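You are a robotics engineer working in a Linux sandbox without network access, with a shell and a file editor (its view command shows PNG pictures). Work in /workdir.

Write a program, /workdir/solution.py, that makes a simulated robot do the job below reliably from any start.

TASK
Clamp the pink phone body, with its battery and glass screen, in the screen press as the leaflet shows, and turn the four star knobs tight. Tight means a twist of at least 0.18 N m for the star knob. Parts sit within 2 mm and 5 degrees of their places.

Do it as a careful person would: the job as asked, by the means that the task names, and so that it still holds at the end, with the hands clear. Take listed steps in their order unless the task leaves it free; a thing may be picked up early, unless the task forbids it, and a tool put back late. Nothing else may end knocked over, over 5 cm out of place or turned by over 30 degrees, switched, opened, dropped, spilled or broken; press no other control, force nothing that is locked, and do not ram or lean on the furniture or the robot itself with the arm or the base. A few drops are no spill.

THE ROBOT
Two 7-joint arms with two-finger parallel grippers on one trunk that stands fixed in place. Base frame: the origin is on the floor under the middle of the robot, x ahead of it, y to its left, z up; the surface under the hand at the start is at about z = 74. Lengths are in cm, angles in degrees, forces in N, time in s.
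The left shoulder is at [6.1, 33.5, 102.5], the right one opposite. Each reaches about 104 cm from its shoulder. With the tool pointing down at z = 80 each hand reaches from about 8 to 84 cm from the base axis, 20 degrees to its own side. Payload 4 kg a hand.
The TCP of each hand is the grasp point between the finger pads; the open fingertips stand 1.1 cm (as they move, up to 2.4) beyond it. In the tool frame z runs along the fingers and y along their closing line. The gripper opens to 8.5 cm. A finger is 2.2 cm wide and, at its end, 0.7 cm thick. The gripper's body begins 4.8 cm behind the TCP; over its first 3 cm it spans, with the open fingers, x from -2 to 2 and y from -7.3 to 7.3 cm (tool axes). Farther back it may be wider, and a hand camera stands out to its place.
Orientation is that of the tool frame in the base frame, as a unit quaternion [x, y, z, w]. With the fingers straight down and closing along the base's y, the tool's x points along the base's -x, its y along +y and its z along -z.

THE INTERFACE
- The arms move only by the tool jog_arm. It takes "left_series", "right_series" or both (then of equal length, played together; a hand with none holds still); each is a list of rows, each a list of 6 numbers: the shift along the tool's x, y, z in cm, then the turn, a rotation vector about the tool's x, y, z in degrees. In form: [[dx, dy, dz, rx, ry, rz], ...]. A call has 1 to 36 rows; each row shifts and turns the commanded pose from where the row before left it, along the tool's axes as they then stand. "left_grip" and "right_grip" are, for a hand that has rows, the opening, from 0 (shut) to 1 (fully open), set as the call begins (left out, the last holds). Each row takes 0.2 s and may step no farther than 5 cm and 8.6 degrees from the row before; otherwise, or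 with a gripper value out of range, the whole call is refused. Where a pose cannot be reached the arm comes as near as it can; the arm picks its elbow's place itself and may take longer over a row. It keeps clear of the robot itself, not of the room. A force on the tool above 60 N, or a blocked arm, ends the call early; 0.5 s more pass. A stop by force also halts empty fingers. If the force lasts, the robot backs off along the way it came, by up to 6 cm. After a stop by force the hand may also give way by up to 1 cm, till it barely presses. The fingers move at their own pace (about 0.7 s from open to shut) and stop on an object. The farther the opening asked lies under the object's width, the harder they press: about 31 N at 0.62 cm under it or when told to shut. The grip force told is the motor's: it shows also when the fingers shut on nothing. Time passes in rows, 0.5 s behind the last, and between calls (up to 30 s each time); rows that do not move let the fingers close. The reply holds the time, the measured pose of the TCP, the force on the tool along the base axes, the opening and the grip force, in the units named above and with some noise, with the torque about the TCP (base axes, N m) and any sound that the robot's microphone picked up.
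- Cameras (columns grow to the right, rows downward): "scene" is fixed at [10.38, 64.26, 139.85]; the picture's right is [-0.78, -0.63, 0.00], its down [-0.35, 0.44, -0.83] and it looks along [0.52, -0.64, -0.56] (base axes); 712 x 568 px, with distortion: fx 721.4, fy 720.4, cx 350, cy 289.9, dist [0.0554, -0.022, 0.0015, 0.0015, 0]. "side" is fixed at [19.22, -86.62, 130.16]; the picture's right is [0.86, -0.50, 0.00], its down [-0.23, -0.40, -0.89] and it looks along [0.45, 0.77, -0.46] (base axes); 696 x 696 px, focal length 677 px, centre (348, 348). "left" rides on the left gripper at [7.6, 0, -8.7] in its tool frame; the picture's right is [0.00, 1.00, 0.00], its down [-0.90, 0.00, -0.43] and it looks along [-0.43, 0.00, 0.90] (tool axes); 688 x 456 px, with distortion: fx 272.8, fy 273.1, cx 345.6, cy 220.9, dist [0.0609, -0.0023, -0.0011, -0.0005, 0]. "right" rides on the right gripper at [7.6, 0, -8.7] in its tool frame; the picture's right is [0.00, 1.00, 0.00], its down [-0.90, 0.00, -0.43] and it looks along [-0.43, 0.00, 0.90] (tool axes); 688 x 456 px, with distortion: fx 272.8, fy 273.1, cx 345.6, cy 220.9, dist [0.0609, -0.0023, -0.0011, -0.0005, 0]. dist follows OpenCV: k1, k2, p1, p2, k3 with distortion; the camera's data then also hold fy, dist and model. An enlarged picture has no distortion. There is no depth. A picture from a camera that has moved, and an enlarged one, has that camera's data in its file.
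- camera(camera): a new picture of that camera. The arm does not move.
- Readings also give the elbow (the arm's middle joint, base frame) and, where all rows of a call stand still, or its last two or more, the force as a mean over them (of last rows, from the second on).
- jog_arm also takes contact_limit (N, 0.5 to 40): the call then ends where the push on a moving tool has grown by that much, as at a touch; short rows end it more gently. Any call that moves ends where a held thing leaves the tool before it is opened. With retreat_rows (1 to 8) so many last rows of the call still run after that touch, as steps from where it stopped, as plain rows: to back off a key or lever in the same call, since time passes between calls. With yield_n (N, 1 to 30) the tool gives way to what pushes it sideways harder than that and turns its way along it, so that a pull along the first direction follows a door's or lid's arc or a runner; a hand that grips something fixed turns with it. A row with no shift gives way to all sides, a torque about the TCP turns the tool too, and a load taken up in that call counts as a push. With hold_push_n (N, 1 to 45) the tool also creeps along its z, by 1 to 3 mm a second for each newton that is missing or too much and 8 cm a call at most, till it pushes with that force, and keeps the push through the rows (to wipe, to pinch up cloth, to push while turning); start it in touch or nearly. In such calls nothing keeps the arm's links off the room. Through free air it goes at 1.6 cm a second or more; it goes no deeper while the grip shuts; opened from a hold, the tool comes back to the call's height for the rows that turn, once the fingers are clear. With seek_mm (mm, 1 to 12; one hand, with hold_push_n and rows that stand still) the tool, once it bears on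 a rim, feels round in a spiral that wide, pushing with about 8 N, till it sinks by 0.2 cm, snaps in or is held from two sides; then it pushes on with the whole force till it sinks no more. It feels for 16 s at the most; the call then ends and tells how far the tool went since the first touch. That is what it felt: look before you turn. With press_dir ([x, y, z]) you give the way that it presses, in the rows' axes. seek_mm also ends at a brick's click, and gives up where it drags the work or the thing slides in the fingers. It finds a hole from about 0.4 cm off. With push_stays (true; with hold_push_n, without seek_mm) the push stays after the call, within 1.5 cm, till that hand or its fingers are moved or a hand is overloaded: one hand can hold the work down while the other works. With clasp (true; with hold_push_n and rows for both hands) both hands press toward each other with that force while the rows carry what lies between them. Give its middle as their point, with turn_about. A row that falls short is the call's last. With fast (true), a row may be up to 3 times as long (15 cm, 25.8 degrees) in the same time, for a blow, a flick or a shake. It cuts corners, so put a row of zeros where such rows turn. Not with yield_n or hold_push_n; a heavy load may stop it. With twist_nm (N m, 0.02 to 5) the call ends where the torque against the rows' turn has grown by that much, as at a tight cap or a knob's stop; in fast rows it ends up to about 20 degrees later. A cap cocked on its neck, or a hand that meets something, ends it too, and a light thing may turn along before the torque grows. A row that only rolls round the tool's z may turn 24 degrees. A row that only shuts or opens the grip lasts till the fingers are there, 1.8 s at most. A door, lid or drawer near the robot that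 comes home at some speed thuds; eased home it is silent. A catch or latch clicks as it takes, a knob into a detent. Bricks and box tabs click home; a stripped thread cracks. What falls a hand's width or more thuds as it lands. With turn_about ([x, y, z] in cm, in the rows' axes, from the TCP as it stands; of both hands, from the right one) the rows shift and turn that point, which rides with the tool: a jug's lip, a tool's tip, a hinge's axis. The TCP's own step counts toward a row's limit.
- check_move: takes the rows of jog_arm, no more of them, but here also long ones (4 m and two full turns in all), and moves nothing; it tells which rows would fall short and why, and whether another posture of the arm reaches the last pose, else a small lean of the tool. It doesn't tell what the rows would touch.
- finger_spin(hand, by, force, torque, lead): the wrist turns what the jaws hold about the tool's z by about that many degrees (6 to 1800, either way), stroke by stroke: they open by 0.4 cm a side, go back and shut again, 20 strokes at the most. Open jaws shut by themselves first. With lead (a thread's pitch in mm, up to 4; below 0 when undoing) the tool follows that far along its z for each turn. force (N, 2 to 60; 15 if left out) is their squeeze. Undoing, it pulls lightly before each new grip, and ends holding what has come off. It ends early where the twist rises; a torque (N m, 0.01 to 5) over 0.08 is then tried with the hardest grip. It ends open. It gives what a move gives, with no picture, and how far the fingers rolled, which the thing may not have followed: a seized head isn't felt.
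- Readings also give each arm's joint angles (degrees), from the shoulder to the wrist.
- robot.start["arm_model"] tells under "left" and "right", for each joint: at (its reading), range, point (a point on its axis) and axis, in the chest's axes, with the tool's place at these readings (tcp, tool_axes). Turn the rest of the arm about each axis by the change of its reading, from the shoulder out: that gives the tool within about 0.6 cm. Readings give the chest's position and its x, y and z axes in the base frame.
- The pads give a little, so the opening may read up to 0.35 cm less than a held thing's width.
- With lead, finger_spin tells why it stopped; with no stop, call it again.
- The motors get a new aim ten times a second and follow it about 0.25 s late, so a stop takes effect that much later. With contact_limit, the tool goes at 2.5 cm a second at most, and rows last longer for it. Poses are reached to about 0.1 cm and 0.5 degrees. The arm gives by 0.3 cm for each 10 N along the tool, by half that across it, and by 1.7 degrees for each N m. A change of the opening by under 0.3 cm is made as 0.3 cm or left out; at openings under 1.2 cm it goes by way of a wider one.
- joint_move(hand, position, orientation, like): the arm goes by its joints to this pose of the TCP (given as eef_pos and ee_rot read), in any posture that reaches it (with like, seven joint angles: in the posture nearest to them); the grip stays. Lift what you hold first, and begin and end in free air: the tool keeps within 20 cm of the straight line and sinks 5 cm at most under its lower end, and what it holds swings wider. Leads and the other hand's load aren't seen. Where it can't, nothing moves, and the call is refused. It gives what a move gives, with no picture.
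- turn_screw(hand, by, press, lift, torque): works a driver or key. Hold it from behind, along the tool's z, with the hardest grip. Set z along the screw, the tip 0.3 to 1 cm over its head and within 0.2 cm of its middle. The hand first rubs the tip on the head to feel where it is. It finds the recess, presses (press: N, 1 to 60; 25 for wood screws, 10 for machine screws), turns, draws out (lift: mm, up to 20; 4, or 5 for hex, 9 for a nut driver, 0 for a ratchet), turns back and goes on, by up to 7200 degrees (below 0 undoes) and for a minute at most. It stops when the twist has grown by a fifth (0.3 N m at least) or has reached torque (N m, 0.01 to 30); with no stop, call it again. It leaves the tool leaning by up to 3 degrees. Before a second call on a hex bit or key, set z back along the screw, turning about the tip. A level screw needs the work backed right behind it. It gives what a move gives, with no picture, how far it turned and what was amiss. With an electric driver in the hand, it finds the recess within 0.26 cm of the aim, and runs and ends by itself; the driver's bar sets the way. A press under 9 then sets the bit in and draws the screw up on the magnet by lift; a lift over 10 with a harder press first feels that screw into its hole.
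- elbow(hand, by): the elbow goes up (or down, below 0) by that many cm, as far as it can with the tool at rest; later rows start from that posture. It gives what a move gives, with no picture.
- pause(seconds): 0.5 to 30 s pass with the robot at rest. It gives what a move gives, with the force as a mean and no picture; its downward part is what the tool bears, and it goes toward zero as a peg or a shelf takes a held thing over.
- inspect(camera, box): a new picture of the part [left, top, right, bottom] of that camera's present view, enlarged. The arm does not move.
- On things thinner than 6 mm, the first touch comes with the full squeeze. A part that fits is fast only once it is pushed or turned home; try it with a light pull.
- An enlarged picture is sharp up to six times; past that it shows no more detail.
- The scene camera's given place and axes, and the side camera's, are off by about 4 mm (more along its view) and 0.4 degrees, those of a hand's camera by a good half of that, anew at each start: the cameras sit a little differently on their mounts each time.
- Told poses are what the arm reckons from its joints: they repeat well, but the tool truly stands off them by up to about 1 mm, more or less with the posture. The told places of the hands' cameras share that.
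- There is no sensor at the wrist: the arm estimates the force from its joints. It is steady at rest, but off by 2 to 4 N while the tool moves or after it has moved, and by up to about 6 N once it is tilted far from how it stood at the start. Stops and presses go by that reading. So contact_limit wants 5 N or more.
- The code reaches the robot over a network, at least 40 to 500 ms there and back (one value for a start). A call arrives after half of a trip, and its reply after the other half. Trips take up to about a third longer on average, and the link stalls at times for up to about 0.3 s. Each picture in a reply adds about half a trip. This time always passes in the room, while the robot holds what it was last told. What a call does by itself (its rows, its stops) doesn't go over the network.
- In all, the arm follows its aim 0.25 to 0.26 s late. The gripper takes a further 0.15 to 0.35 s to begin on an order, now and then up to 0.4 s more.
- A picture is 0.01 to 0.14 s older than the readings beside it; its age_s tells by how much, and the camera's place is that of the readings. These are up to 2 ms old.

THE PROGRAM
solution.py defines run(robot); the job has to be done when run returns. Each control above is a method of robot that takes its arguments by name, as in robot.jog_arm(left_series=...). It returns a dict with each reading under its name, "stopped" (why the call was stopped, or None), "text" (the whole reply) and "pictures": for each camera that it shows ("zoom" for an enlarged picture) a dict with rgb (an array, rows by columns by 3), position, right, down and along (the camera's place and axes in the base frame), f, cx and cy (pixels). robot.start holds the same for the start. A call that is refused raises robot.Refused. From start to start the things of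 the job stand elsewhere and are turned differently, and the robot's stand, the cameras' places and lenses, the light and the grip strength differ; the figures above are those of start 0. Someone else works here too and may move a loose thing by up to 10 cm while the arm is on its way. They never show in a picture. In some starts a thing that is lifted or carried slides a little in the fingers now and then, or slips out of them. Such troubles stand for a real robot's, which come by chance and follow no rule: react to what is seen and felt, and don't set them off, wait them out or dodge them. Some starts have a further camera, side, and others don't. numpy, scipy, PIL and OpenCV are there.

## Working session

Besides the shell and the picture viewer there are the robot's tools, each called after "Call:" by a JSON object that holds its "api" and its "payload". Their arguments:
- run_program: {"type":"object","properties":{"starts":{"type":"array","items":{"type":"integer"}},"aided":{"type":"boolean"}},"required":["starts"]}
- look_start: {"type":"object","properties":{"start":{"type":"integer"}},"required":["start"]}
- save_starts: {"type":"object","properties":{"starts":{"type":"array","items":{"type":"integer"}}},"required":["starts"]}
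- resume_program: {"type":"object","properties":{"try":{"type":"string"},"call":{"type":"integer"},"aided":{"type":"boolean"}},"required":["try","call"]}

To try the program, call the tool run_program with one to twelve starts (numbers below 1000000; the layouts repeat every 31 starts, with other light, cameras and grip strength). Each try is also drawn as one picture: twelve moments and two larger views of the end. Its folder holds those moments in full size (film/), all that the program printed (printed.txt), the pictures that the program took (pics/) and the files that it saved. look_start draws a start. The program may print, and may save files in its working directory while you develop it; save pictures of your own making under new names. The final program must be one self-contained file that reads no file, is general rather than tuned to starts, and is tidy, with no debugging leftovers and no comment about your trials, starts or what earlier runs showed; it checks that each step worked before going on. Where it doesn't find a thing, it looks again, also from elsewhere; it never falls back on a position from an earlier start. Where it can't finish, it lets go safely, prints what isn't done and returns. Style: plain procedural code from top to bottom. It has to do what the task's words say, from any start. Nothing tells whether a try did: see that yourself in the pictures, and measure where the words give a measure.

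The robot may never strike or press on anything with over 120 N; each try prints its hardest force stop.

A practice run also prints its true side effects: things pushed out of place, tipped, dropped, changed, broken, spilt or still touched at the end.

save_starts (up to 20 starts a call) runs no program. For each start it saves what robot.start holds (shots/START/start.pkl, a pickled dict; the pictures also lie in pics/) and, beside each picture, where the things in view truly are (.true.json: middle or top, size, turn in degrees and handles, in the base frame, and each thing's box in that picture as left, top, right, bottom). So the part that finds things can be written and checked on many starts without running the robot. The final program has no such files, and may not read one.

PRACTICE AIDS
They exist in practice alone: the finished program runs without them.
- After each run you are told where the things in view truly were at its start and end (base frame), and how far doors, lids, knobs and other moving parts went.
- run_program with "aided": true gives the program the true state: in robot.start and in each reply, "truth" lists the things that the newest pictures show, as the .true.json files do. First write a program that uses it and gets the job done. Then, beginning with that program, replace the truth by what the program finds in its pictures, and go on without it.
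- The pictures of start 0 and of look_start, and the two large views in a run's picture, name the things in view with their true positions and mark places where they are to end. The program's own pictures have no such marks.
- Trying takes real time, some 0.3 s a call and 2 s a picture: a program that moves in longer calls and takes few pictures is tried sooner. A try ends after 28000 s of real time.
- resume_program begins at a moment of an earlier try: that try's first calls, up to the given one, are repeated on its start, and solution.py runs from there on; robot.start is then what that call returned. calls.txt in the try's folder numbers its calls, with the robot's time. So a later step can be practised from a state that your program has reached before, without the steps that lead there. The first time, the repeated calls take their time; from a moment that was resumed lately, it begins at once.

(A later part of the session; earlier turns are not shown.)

View /workdir/view/a.png

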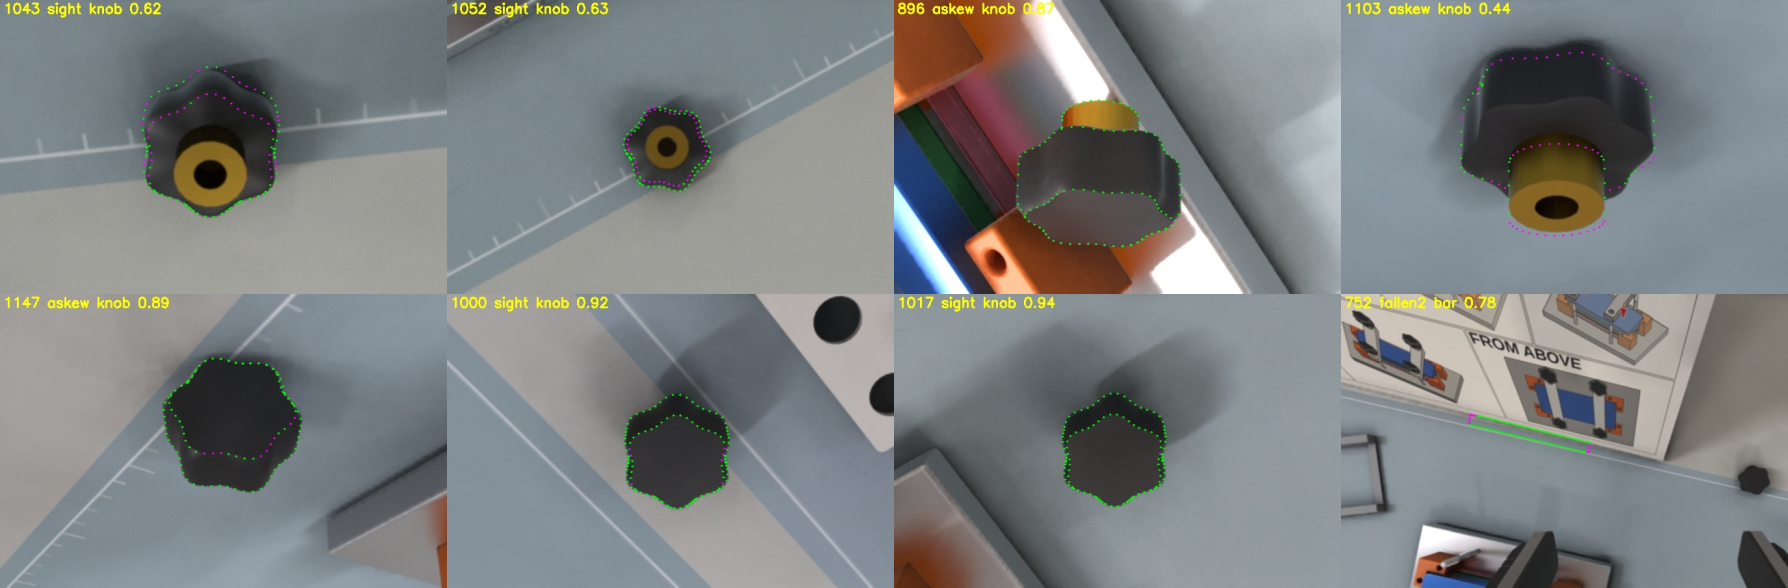

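```bash
cd /workdir; wc -l src/*; cat src/a_geom.py src/b_shapes.py src/c_parts.py
```

```text
   93 src/a_geom.py
   97 src/b_shapes.py
  102 src/c_parts.py
  267 src/d_vision.py
  292 src/e_arm.py
   98 src/f_look.py
  123 src/g_find.py
  140 src/g_gone.py
  202 src/h_handle.py
  375 src/i_act.py
  133 src/k_knobs.py
   16 src/y_begin.py
   35 src/z_run.py
 1973 total
"""Assemble the phone in the screen press and tighten its four star knobs.

Lengths are in cm and angles in degrees. A pose is a 4 x 4 matrix. A part's
own frame has its origin in the middle of its foot, with z upward.
"""
from functools import lru_cache

import cv2
import numpy as np
from scipy.optimize import least_squares
from scipy.spatial.transform import Rotation


class GiveUp(Exception):
    """The job cannot be carried on."""


class Awkward(Exception):
    """The part cannot be put in its place with the grip that it is held in."""


class Slipped(Exception):
    """The hand has lost the part that it held."""


# ---------------------------------------------------------------- poses

def shift(x=0.0, y=0.0, z=0.0):
    pose = np.eye(4)
    pose[:3, 3] = x, y, z
    return pose


def turn(x=0.0, y=0.0, z=0.0):
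    pose = np.eye(4)
    pose[:3, :3] = cv2.Rodrigues(np.radians(np.array([x, y, z], float)))[0]
    return pose


def nudge(six):
    return shift(*six[:3]) @ turn(*six[3:6])


def inv(pose):
    return np.linalg.inv(pose)


def gap(a, b):
    """Shift and rotation vector that lead from pose a to pose b, in a's axes."""
    step = inv(a) @ b
    return np.r_[step[:3, 3], Rotation.from_matrix(step[:3, :3]).as_rotvec(degrees=True)]


def apply(pose, points):
    return np.asarray(points, float) @ pose[:3, :3].T + pose[:3, 3]


def norm(v):
    return np.linalg.norm(v, axis=-1)


def unit(v):
    return v / np.maximum(norm(v), 1e-9)[..., None]


def wrap(angle, period=360.0):
    return (angle + period / 2) % period - period / 2


def bearing(v):
    return float(np.degrees(np.arctan2(v[1], v[0])))


def yaw_of(pose):
    return bearing(pose[:, 0])


def tilt_of(pose):
    return float(np.degrees(np.arccos(np.clip(pose[2, 2], -1, 1))))


def apart(a, b):
    return float(norm(a[:2, 3] - b[:2, 3]))


def turned(pose, angles):
    return [pose @ turn(z=angle) for angle in angles]


def level(pose, z):
    return shift(pose[0, 3], pose[1, 3], z) @ turn(z=yaw_of(pose))


# ---------------------------------------------------------------- shapes
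# A shape holds points along its edges, for matching with pictures, and
# triangles, for telling which of those points are hidden. An edge's hue is the
# way in which the colour changes from its outside to its inside (zero: any).

ANY, DARK, LIGHT = (0, 0, 0), (-1, -1, -1), (1, 1, 1)
ORANGE, RED, PINK = (1, 0, -2), (1, -1, -1), (1, -1.5, 0)
GREEN, BLUE = (-1, 1, -0.2), (-2, 0, 1)


def ring(outline, z):
    return np.c_[outline, np.full(len(outline), float(z))]


def oblong(hx, hy, radius=0.0, x=0.0, y=0.0):
    points = []
    for k, (sx, sy) in enumerate(((1, 1), (-1, 1), (-1, -1), (1, -1))):
        for a in np.radians(90 * k + np.linspace(0, 90, 5 if radius > 0.3 else 3 if radius else 1)):
            points.append([x + sx * (hx - radius) + radius * np.cos(a),
                           y + sy * (hy - radius) + radius * np.sin(a)])
    return np.array(points)


def circle(radius, x=0.0, y=0.0, count=16, lobe=0.0):
    a = np.linspace(0, 2 * np.pi, count, endpoint=False)
    r = radius + lobe * np.cos(6 * a)
    return np.c_[x + r * np.cos(a), y + r * np.sin(a)]


def edges(starts, ends, face1, face2, hue, marked, outward=None, spacing=0.25):
    lengths = norm(ends - starts)
    counts = np.ceil(lengths / spacing).astype(int)
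    i = np.repeat(np.arange(len(starts)), counts)
    along = np.concatenate([(np.arange(n) + 0.5) / max(n, 1) for n in counts])[:, None]
    outward = unit(face1 + face2) if outward is None else outward
    return {"point": starts[i] + along * (ends - starts)[i], "tangent": unit(ends - starts)[i],
            "face1": face1[i], "face2": face2[i], "outward": outward[i],
            "length": lengths[i] / counts[i], "marked": np.full(len(i), marked),
            "hue": np.tile(unit(np.array(hue, float)), (len(i), 1)),
            "triangle": np.zeros((0, 3, 3))}


def join(*shapes):
    return {key: np.concatenate([s[key] for s in shapes]) for key in shapes[0]}


def moved(shape, pose):
    out = dict(shape, point=apply(pose, shape["point"]), triangle=apply(pose, shape["triangle"]))
    for key in ("tangent", "face1", "face2", "outward"):
        out[key] = shape[key] @ pose[:3, :3].T
    return out


def subset(shape, keep):
    return {key: value if key == "triangle" else value[keep] for key, value in shape.items()}


def solid(levels, hue, creased=False, spacing=0.25):
    """A body through (outline, z) levels; creased: its top rim shows from all sides."""
    rings = [ring(outline, z) for outline, z in levels]
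    after = [np.roll(r, -1, 0) for r in rings]
    up = np.tile([0.0, 0.0, 1.0], (len(rings[0]), 1))
    sides = [unit(np.cross(after[k] - rings[k], rings[k + 1] - rings[k]))
             for k in range(len(rings) - 1)]
    faces = [-up] + sides + [up]
    pieces, triangles = [], []
    for k, r in enumerate(rings):
        top = k == len(rings) - 1
        pieces.append(edges(r, after[k], faces[k], faces[k + 1], hue, creased and top, None, spacing))
        if not top:
            pieces.append(edges(r, rings[k + 1], sides[k], np.roll(sides[k], 1, 0), hue, False,
                                None, spacing))
            triangles += [np.stack([r, after[k], after[k + 1]], 1),
                          np.stack([r, after[k + 1], rings[k + 1]], 1)]
    for r, way in ((rings[0], -1), (rings[-1], 1)):
        triangles.append(np.stack([np.tile(r[0], (len(r) - 2, 1)), r[1:-1], r[2:]][::way], 1))
    return dict(join(*pieces), triangle=np.concatenate(triangles))


def patch(outline, z, hue, spacing=0.25):
    """The border of a hole or a print on a face that looks upward."""
    r = ring(outline, z)
    after = np.roll(r, -1, 0)
    up = np.tile([0.0, 0.0, 1.0], (len(r), 1))
    return edges(r, after, up, up, hue, True, unit(np.cross(after - r, up)), spacing)


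def block(x0, x1, y0, y1, z0, z1):
    outline = oblong((x1 - x0) / 2, abs(y1 - y0) / 2, 0, (x0 + x1) / 2, (y0 + y1) / 2)
    return solid([(outline, z0), (outline, z1)], ANY, spacing=0.8)


def ell(inset):
    a, b = 1.3 - inset, 0.3 + inset
    return np.array([[a, a], [-a, a], [-a, b], [b, b], [b, -a], [a, -a]])


# ---------------------------------------------------------------- the parts

PLATE_TOP, MAT_TOP, PIN_TOP, GUIDE_TOP, STUD_TOP = 1.4, 1.6, 2.3, 3.8, 5.9
BENCH, RACK_TOP, LEAFLET_SLOPE = 74.0, 1.0, 62.0
CORNERS = ((1, 1), (-1, 1), (-1, -1), (1, -1))
STUDS = [(3.6 * sx, 4.8 * sy) for sx, sy in CORNERS]
GUIDE_AT = (5.95, 2.65)
GUIDE_HOLES = ((-0.7, 0.8), (0.8, -0.7))
PINS = [(sx * (GUIDE_AT[0] + x), sy * (GUIDE_AT[1] + y)) for sx, sy in CORNERS for x, y in GUIDE_HOLES]

MAT = solid([(oblong(6.1, 2.8), PLATE_TOP), (oblong(6.1, 2.8), MAT_TOP)], RED)
SHAPES = {
    "press": join(
        solid([(oblong(9.4, 6.1), 0.2), (oblong(9.5, 6.2), 0.3), (oblong(9.5, 6.2), 1.3),
               (oblong(9.4, 6.1), PLATE_TOP)], ANY),
        MAT,
        *[solid([(circle(0.3, x, y, 12), PLATE_TOP), (circle(0.3, x, y, 12), STUD_TOP - 0.2),
                 (circle(0.2, x, y, 12), STUD_TOP)], ANY) for x, y in STUDS]),
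    "guide": join(
        solid([(ell(0.015), 0.015), (ell(0.015), 2.385)], ORANGE, spacing=0.15),
        *[patch(circle(0.26, x, y), 2.4, DARK) for x, y in GUIDE_HOLES]),
    "body": join(
        solid([(oblong(6.1, 2.8, 0.6), 0), (oblong(6.2, 2.9, 0.7), 0.1),
               (oblong(6.2, 2.9, 0.7), 0.7)], PINK),
        patch(oblong(1.5, 2.4, 0, 4.2), 0.7, GREEN), patch(oblong(0.45, 2.2, 0, -5.4), 0.7, GREEN)),
    "battery": join(
        solid([(oblong(3.5, 2.0, 0.1), 0.02), (oblong(3.5, 2.0, 0.1), 0.38)], DARK),
        patch(oblong(3.42, 0.49, 0, 0, 1.44), 0.4, LIGHT),
        patch(oblong(1.55, 0.43, 0, -1.55, -1.18), 0.4, LIGHT)),
    "glass": join(
        solid([(oblong(6.2, 2.9, 0.7), 0), (oblong(6.2, 2.9, 0.7), 0.25)], DARK),
        *[patch(oblong(0.08, 1.08, 0, x), 0.3, LIGHT) for x in (-5.55, 5.55)]),
    "foam": solid([(oblong(6.15, 2.85, 0.7), 0), (oblong(6.15, 2.85, 0.7), 0.6)], GREEN),
    "plate": solid([(oblong(6.2, 2.9, 0.7), 0.03), (oblong(6.2, 2.9, 0.7), 0.97)], BLUE),
    "bar": join(
        solid([(oblong(6.0, 0.9, 0.2), 0), (oblong(6.0, 0.9, 0.2), 1.0)], ANY, creased=True),
        *[patch(circle(0.38, x), 1.0, DARK) for x in (-4.8, 4.8)]),
    "knob": join(
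        solid([(circle(1.345, count=48, lobe=0.11), 0.9), (circle(1.345, count=48, lobe=0.11), 1.75),
               (circle(1.22, count=48, lobe=0.1), 2.0)], DARK),
        patch(circle(1.22, count=48, lobe=0.1), 2.0, ANY),
        solid([(circle(0.71), 0), (circle(0.71), 0.9)], ANY)),
}

# A skin is the outside of a part that has one tone; of the press, it is the rubber mat.
TONES = {"press": 42, "guide": 60, "body": 6, "battery": "dark", "glass": "dark", "foam": 175,
         "plate": -117, "bar": "grey", "knob": "dark"}
SKINS = {kind: subset(shape, (shape["face1"] != shape["face2"]).any(1)) for kind, shape in SHAPES.items()}
SKINS["press"] = MAT
# Over the dark inside of the phone, the battery and the glass can be lighter than their ground.
HUELESS = {kind: dict(shape, hue=shape["hue"] * shape["marked"][:, None]) for kind, shape in SHAPES.items()}
OVER_PRESS = dict(SHAPES, battery=HUELESS["battery"], glass=HUELESS["glass"])
CELL = 0.25

LEAFLET = moved(join(patch(oblong(21.0, 14.85, 0, 0, 14.85), 0, LIGHT, 1.0),
                     patch(oblong(5.3, 3.45, 0, 12.7, 4.6), 0, DARK, 0.5),
                     patch(oblong(1.5, 1.6, 0, 12.7, 4.6), 0, BLUE, 0.5)), turn(x=LEAFLET_SLOPE))
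PADS = join(*[solid([(oblong(1.1, 0.39, 0, 0, y), -2.6), (oblong(1.1, 0.39, 0, 0, y), 1.15)],
                    DARK, spacing=0.1) for y in (-4.675, 4.675)])
PADS = subset(PADS, (PADS["point"][:, 2] > -2.2)
              & ((abs(PADS["point"][:, 1]) < 4.6) | (PADS["point"][:, 2] > 0.4)))

# size: the box round it; period: the turn after which it looks the same; width: between the jaws;
# side: the heights between which the jaws can bear; tips: the fingertips' height over its foot;
# entry: the height in the press at which it meets its seat; play: the room that it has there;
# pushes: the forces with which it is seated, one after the other as far as needed.
KINDS = {
    "guide": dict(name="corner guide", size=(2.6, 2.6, 2.4), period=360, width=2.6, side=(0.0, 2.4),
                  tips=0.9, entry=PIN_TOP, play=0.07, pushes=(12, 22, 34)),
    "body": dict(name="phone body", size=(12.4, 5.8, 0.7), period=360, width=5.8, side=(0.1, 0.7),
                 tips=0.05, entry=GUIDE_TOP, play=0.06, pushes=(6, 10)),
    "battery": dict(name="battery", size=(7.0, 4.0, 0.4), period=360, width=4.0, side=(0.0, 0.4),
                    tips=0.12, entry=MAT_TOP + 0.7, play=0.1, pushes=()),
    "glass": dict(name="glass screen", size=(12.4, 5.8, 0.3), period=180, width=5.8, side=(0.0, 0.3),
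                  tips=0.0, entry=GUIDE_TOP, play=0.06, pushes=(5,)),
    "foam": dict(name="foam pad", size=(12.3, 5.7, 0.6), period=180, width=5.7, side=(0.0, 0.6),
                 tips=0.12, entry=GUIDE_TOP, play=0.1, pushes=()),
    "plate": dict(name="pressure plate", size=(12.4, 5.8, 1.0), period=180, width=5.8, side=(0.0, 1.0),
                  tips=0.22, entry=GUIDE_TOP, play=0.06, pushes=(6, 10)),
    "bar": dict(name="cross bar", size=(12.0, 1.8, 1.0), period=180, width=1.8, side=(0.0, 1.0),
                tips=0.22, entry=STUD_TOP, play=0.12, pushes=(7, 14)),
    "knob": dict(name="star knob", size=(2.8, 2.8, 2.0), period=60, width=2.8, side=(0.9, 1.75),
                 tips=0.55, entry=STUD_TOP, play=0.1, pushes=()),
}

HOVER, LET_GO, KNOB_OPEN, TAMPING, REGRIP = 1.5, 0.8, 3.6, 1.6, 28.0
FEELING = np.array([(0, 0), (0, 0), (1, 0), (-1, 0), (0, 1), (0, -1), *CORNERS,
                    (2.5, 0), (-2.5, 0), (0, 2.5), (0, -2.5)])

SEATS = {
    "guide": [shift(sx * GUIDE_AT[0], sy * GUIDE_AT[1], PLATE_TOP) @ turn(z=90 * k)
              for k, (sx, sy) in enumerate(CORNERS)],
    "body": [shift(z=MAT_TOP)],
    "battery": [shift(-1.2, 0, MAT_TOP + 0.3)],
    "glass": [shift(z=MAT_TOP + 0.7)],
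    "foam": [shift(z=MAT_TOP + 1.0)],
    "plate": [shift(z=MAT_TOP + 1.6)],
    "bar": [shift(x, 0, MAT_TOP + 2.6) @ turn(z=90) for x in (-3.6, 3.6)],
    "knob": [shift(*STUDS[k], MAT_TOP + 3.6) for k in (1, 3, 0, 2)],
}
```

```bash
cd /workdir; cat src/d_vision.py
```

```text
# ---------------------------------------------------------------- pictures

def make_shot(picture, correction=None):
    """A picture with its camera's pose and its colour gradients."""
    told = np.eye(4)
    axes = np.array([picture["right"], picture["down"], picture["along"]], float).T
    told[:3, :3] = Rotation.from_matrix(axes).as_matrix()
    told[:3, 3] = picture["position"]
    rgb = cv2.GaussianBlur(np.asarray(picture["rgb"], np.float32), (0, 0), 1.0)
    rgb *= 130.0 / max(float(np.percentile(rgb[::4, ::4].max(2), 70)), 40.0)
    dist = picture.get("dist")
    return {"told": told, "pose": told if correction is None else told @ correction, "rgb": rgb,
            "gx": cv2.Sobel(rgb, cv2.CV_32F, 1, 0) / 8, "gy": cv2.Sobel(rgb, cv2.CV_32F, 0, 1) / 8,
            "f": np.array([picture["f"], picture.get("fy") or picture["f"]], float),
            "centre": np.array([picture["cx"], picture["cy"]], float) - 0.5,
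            "dist": None if dist is None else np.array(dist, float),
            "size": np.array(rgb.shape[1::-1]), "cover": np.zeros((0, 3, 3))}


def project(shot, points):
    """Pixels and depths of points; what lies behind the camera falls outside the picture."""
    local = apply(inv(shot["pose"]), points)
    depth = local[..., 2]
    xy = local[..., :2] / np.maximum(depth, 0.05)[..., None]
    if shot["dist"] is not None:
        k1, k2, p1, p2, k3 = shot["dist"]
        x, y = np.clip(xy[..., 0], -2, 2), np.clip(xy[..., 1], -2, 2)
        r = np.minimum(x * x + y * y, 3.0)
        xy = xy * (1 + k1 * r + k2 * r * r + k3 * r ** 3)[..., None] + np.stack(
            [2 * p1 * x * y + p2 * (r + 2 * x * x), p1 * (r + 2 * y * y) + 2 * p2 * x * y], -1)
    return xy * shot["f"] + shot["centre"], depth


def sample(image, pixels):
    pixels = np.asarray(pixels, np.float32)
    return cv2.remap(image, pixels[..., 0], pixels[..., 1], cv2.INTER_LINEAR)


def in_view(shot, points, margin=4):
    pixels, depth = project(shot, points)
    return (depth > 1) & (pixels > margin).all(-1) & (pixels < shot["size"] - 1 - margin).all(-1)


def hidden(eye, points, triangles):
    """Which points lie behind any of the triangles, seen from the eye."""
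    a, b, c = (triangles[:, k] - eye for k in range(3))
    normal = np.cross(b - a, c - a)
    offset = (normal * a).sum(1)
    front = offset < -1e-9
    a, b, c, normal, offset = a[front], b[front], c[front], normal[front], offset[front]
    rays = points - eye
    rays = rays - 0.15 * unit(rays)
    behind = rays @ normal.T < offset
    for p, q in ((a, b), (b, c), (c, a)):
        behind &= rays @ np.cross(p, q).T <= 0
    return behind.any(1)


def visible(shot, shape, pose, cover=None):
    """The edge points of a shape that the shot should show."""
    eye = apply(inv(pose), shot["pose"][:3, 3])
    toward = unit(eye - shape["point"])
    s1, s2 = (toward * shape["face1"]).sum(1), (toward * shape["face2"]).sum(1)
    keep = (s1 * s2 < 0) | (shape["marked"] & (s1 > 0.1) & (s2 > 0.1))
    seen = subset(shape, keep & in_view(shot, apply(pose, shape["point"])))
    others = shot["cover"] if cover is None else np.concatenate([shot["cover"], cover])
    triangles = np.concatenate([shape["triangle"], apply(inv(pose), others)])
    return subset(seen, ~hidden(eye, seen["point"] + 0.05 * seen["outward"], triangles))


def outline_in(shot, seen, pose):
    """Pixels, outward normals and pixels per cm of the edge points."""
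    pixels, depth = project(shot, apply(pose, seen["point"]))
    along = unit(project(shot, apply(pose, seen["point"] + 0.01 * seen["tangent"]))[0] - pixels)
    out = project(shot, apply(pose, seen["point"] + 0.01 * seen["outward"]))[0] - pixels
    normals = np.c_[along[:, 1], -along[:, 0]]
    normals *= np.where((normals * out).sum(1) < 0, -1.0, 1.0)[:, None]
    return pixels, normals, shot["f"][0] / np.maximum(depth, 1.0)


def edge_strength(shot, pixels, normals, hues):
    """How much each of the pixels (points by trials) looks like that point's edge."""
    gx, gy = sample(shot["gx"], pixels), sample(shot["gy"], pixels)
    nx, ny = (normals[:, k, None, None].astype(np.float32) for k in (0, 1))
    across = -(gx * nx + gy * ny)
    size = norm(across)
    match = (across * hues[:, None].astype(np.float32)).sum(2)
    size = np.where(hues.any(1)[:, None], np.clip(2.5 * match, 0.12 * size, size), size)
    return np.maximum(size - norm(gx * ny - gy * nx), 0)


def find_edges(shot, seen, pose, reach):
    """For each edge point, the likeliest edge within reach of it in the picture."""
    pixels, normals, scale = outline_in(shot, seen, pose)
    span = max(reach * float(np.median(scale)), 2.0)
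    steps = np.arange(-np.ceil(span) - 1, np.ceil(span) + 1.1)
    strength = edge_strength(shot, pixels[:, None] + steps[:, None] * normals[:, None], normals,
                             seen["hue"])
    before, middle, after = strength[:, :-2], strength[:, 1:-1], strength[:, 2:]
    peaks = (middle >= before) & (middle > after) & (middle > 1.5)
    best = (peaks * np.sqrt(middle) * np.exp(-(steps[1:-1] / span) ** 2)).argmax(1)
    at = np.arange(len(best)), best
    bend = np.minimum(before[at] - 2 * middle[at] + after[at], -1e-6)
    offset = steps[best + 1] + np.clip(0.5 * (before[at] - after[at]) / bend, -0.5, 0.5)
    return {"shot": shot, "point": seen["point"], "normal": normals, "scale": scale,
            "found": pixels + offset[:, None] * normals, "length": seen["length"],
            "group": np.where((seen["face1"] == seen["face2"]).all(1), 2, abs(seen["tangent"][:, 0]) > 0.7),
            "trust": peaks[at] * np.minimum(middle[at] / 3.0, 1.0)}


def misfit(match, pose):
    """Distances in cm, across the line of sight, from the edge points to their edges."""
    pixels = project(match["shot"], apply(pose, match["point"]))[0]
    return ((pixels - match["found"]) * match["normal"]).sum(1) / match["scale"]


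def agreement(match, pose, reach):
    reach = np.maximum(reach, 1.5 / match["scale"])
    return match["trust"] * np.maximum(1 - (misfit(match, pose) / reach) ** 2, 0) ** 2


def refine(shots, shape, pose, freedom, reach=0.25, cover=None, anchor=None):
    """Fit a shape's edges to the shots. freedom: how far each of the six ways may stray.

    Gives the pose, the visible edges' length, the share of them that was found, and the
    weakest such share among the long edges, the short edges and the markings.
    """
    anchor = pose if anchor is None else anchor
    stiffness = np.diag(1 / np.maximum(np.array(freedom, float), 1e-4) ** 2)
    matches = []
    for stage, span in enumerate(np.geomspace(reach, 0.06, 5)):
        if stage in (0, 2):
            views = [(shot, visible(shot, shape, pose, cover)) for shot in shots]
        matches = [find_edges(shot, seen, pose, span) for shot, seen in views if len(seen["point"]) > 3]
        if not matches:
            return {"pose": pose, "share": 0.0, "weakest": 0.0, "length": 0.0, "matches": []}
        for _ in range(3):
            weight = np.concatenate([agreement(m, pose, 1.2 * span) * m["length"] for m in matches])
            errors = np.array([np.concatenate([misfit(m, pose @ nudge(step)) for m in matches])
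                               for step in np.vstack([np.zeros(6), 0.01 * np.eye(6)])])
            slopes = (errors[1:] - errors[0]) / 0.01
            weighted = slopes * weight / 0.02 ** 2
            pose = pose @ nudge(np.linalg.solve(weighted @ slopes.T + stiffness,
                                                stiffness @ gap(pose, anchor) - weighted @ errors[0]))
    length = sum(np.bincount(m["group"], m["length"], 3) for m in matches)
    found = sum(np.bincount(m["group"], agreement(m, pose, 0.09) * m["length"], 3) for m in matches)
    return {"pose": pose, "share": found.sum() / length.sum(), "weakest": ((found + 0.5) / (length + 0.5)).min(),
            "length": length.sum(), "matches": matches}


def quality(fit):
    return fit["share"] + fit["weakest"] / 2


def slide(shot, shape, pose, offsets, cover=None):
    """The best of the given shifts (base axes) of a pose, and how well it matches."""
    seen = visible(shot, shape, pose, cover)
    if len(seen["point"]) < 8:
        return 0.0, pose
    run_length = np.cumsum(seen["length"])
    seen = subset(seen, np.searchsorted(run_length, np.linspace(0, run_length[-1], 72)[1:-1]))
    normals = outline_in(shot, seen, pose)[1]
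    pixels = project(shot, apply(pose, seen["point"])[:, None] + offsets)[0]
    strength = edge_strength(shot, pixels, normals, seen["hue"])
    scores = (strength / (strength + 4.0)).mean(0)
    return float(scores.max()), shift(*offsets[scores.argmax()]) @ pose


def coarser(shot, point, step):
    """The shot with its edges widened to suit a search in steps of that size."""
    blur = 0.6 * step * shot["f"][0] / norm(point - shot["pose"][:3, 3])
    if blur < 1:
        return shot
    gain = float(np.hypot(blur, 1.4) / 1.4)
    return dict(shot, **{k: cv2.GaussianBlur(shot[k], (0, 0), blur) * gain for k in ("gx", "gy")})


def grid(reach, step):
    line = np.arange(-round(reach / step), round(reach / step) + 1) * step
    return np.array([[x, y, 0.0] for x in line for y in line])


def search(shot, shape, poses, reach, freedom, cover=None, step=0.15):
    """Fit a shape that stands about as one of the poses, and within reach of it on the level."""
    rough, offsets = coarser(shot, poses[0][:3, 3], step), grid(reach, step)
    trials = sorted((slide(rough, shape, pose, offsets, cover) for pose in poses), key=lambda trial: -trial[0])
    fits = [refine([shot], shape, start, freedom, wide * step, cover) for _, start in trials[:2] for wide in (1.6, 0.7)]
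    return max(fits, key=lambda fit: fit["share"])


def likeness(rgb, tone):
    """From 0 to 1, how well colours agree with a tone: a hue angle, "dark" or "grey"."""
    red, green, blue = np.moveaxis(np.log(np.maximum(rgb, 0) + 12), -1, 0)
    u, v = red - green, (red + green - 2 * blue) / np.sqrt(3)
    strength = np.hypot(u, v)
    if tone == "dark":
        return np.interp(strength, (0.35, 0.55), (1, 0)) * np.interp(rgb.max(-1), (70, 110), (1, 0.3))
    if tone == "grey":
        return np.interp(strength, (0.3, 0.45), (1, 0)) * np.interp(rgb.max(-1), (45, 70), (0, 1))
    return (np.interp(strength, (0.15, 0.35), (0, 1))
            * np.interp(abs(wrap(np.degrees(np.arctan2(v, u)) - tone)), (15, 27), (1, 0)))


def tone_share(shot, kind, pose, cover=None):
    """How much of the band just inside a part's outline has the part's colour."""
    seen = visible(shot, SKINS[kind], pose, cover)
    if len(seen["point"]) < 8:
        return 0.0
    pixels, normals, scale = outline_in(shot, seen, pose)
    inside = pixels - 0.25 * scale[:, None] * normals
    return float(likeness(sample(shot["rgb"], inside[None]), TONES[kind]).mean())


def top_view(shot, centre, reach):
    """The square round a point as seen from straight above: colours, and edges by their doubled angle."""
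    line = np.arange(-reach, reach, CELL)
    points = np.dstack(np.meshgrid(line, line, [0.0])) + centre
    pixels = project(shot, points)[0]
    free = np.ones(shot["rgb"].shape[:2], np.uint8)
    corners, depths = project(shot, shot["cover"])
    for triangle in corners[(depths > 1).all(1)]:
        cv2.fillConvexPoly(free, triangle.round().astype(np.int32), 0)
    valid = cv2.erode(in_view(shot, points) * sample(free, pixels), np.ones((3, 3)))
    rgb = cv2.GaussianBlur(sample(shot["rgb"], pixels), (0, 0), 0.6)
    gx, gy = cv2.Sobel(rgb, cv2.CV_32F, 1, 0) / 8, cv2.Sobel(rgb, cv2.CV_32F, 0, 1) / 8
    weight = valid / ((gx * gx + gy * gy).sum(2) + 16)
    return {"point": points, "valid": valid, "rgb": rgb,
            "cos": (gx * gx - gy * gy).sum(2) * weight, "sin": 2 * (gx * gy).sum(2) * weight}


def stamp(image, points, weights):
    """At each cell, the weighted sum of the image over the points set down round it."""
    half = int(abs(points[:, :2]).max() / CELL) + 3
    kernel = np.zeros((2 * half + 1, 2 * half + 1), np.float32)
    x, y = (points[:, :2] / CELL + half).round().astype(int).T
    np.add.at(kernel, (y, x), weights)
    return cv2.filter2D(image.astype(np.float32), -1, cv2.GaussianBlur(kernel, (3, 3), 0.6),
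                        borderType=cv2.BORDER_CONSTANT)


def proposals(shot, kind, centre, reach):
    """Likely poses of an upright part whose foot is as high as the centre, the best first."""
    skin = SKINS[kind]
    top = skin["point"][:, 2].max()
    rim = subset(skin, skin["point"][:, 2] > top - 0.01)
    view = top_view(shot, centre + (0, 0, top), reach)
    colour = likeness(view["rgb"], TONES[kind]) * view["valid"]
    lengthwise = (abs(rim["tangent"][:, 0]) > 0.7).astype(int)
    weights = rim["length"] / np.bincount(lengthwise, rim["length"])[lengthwise] / 2
    yaws = {"guide": range(0, 360, 15), "knob": range(0, 60, 20)}.get(kind, range(0, 180, 4))
    scores = []
    for yaw in yaws:
        stencil = moved(rim, turn(z=yaw))
        tx, ty = stencil["tangent"][:, :2].T
        outline = (stamp(view["cos"], stencil["point"], weights * (ty * ty - tx * tx))
                   + stamp(view["sin"], stencil["point"], weights * -2 * tx * ty))
        band = np.concatenate([stencil["point"][:, :2] + inset * np.c_[-ty, tx] for inset in (0.25, 0.5)])
        scores.append(outline * stamp(colour, band, np.tile(weights / 2, 2)))
    best, found = np.max(scores, 0), []
    while best.max() > 0.18 and len(found) < 8:
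        at = np.unravel_index(best.argmax(), best.shape)
        pose = shift(*view["point"][at][:2], centre[2]) @ turn(z=yaws[np.argmax([s[at] for s in scores])])
        found.append((float(best.max()), pose))
        best[(abs(apply(inv(pose), view["point"])) < abs(rim["point"]).max(0) + 1).all(2)] = 0
    return found
```

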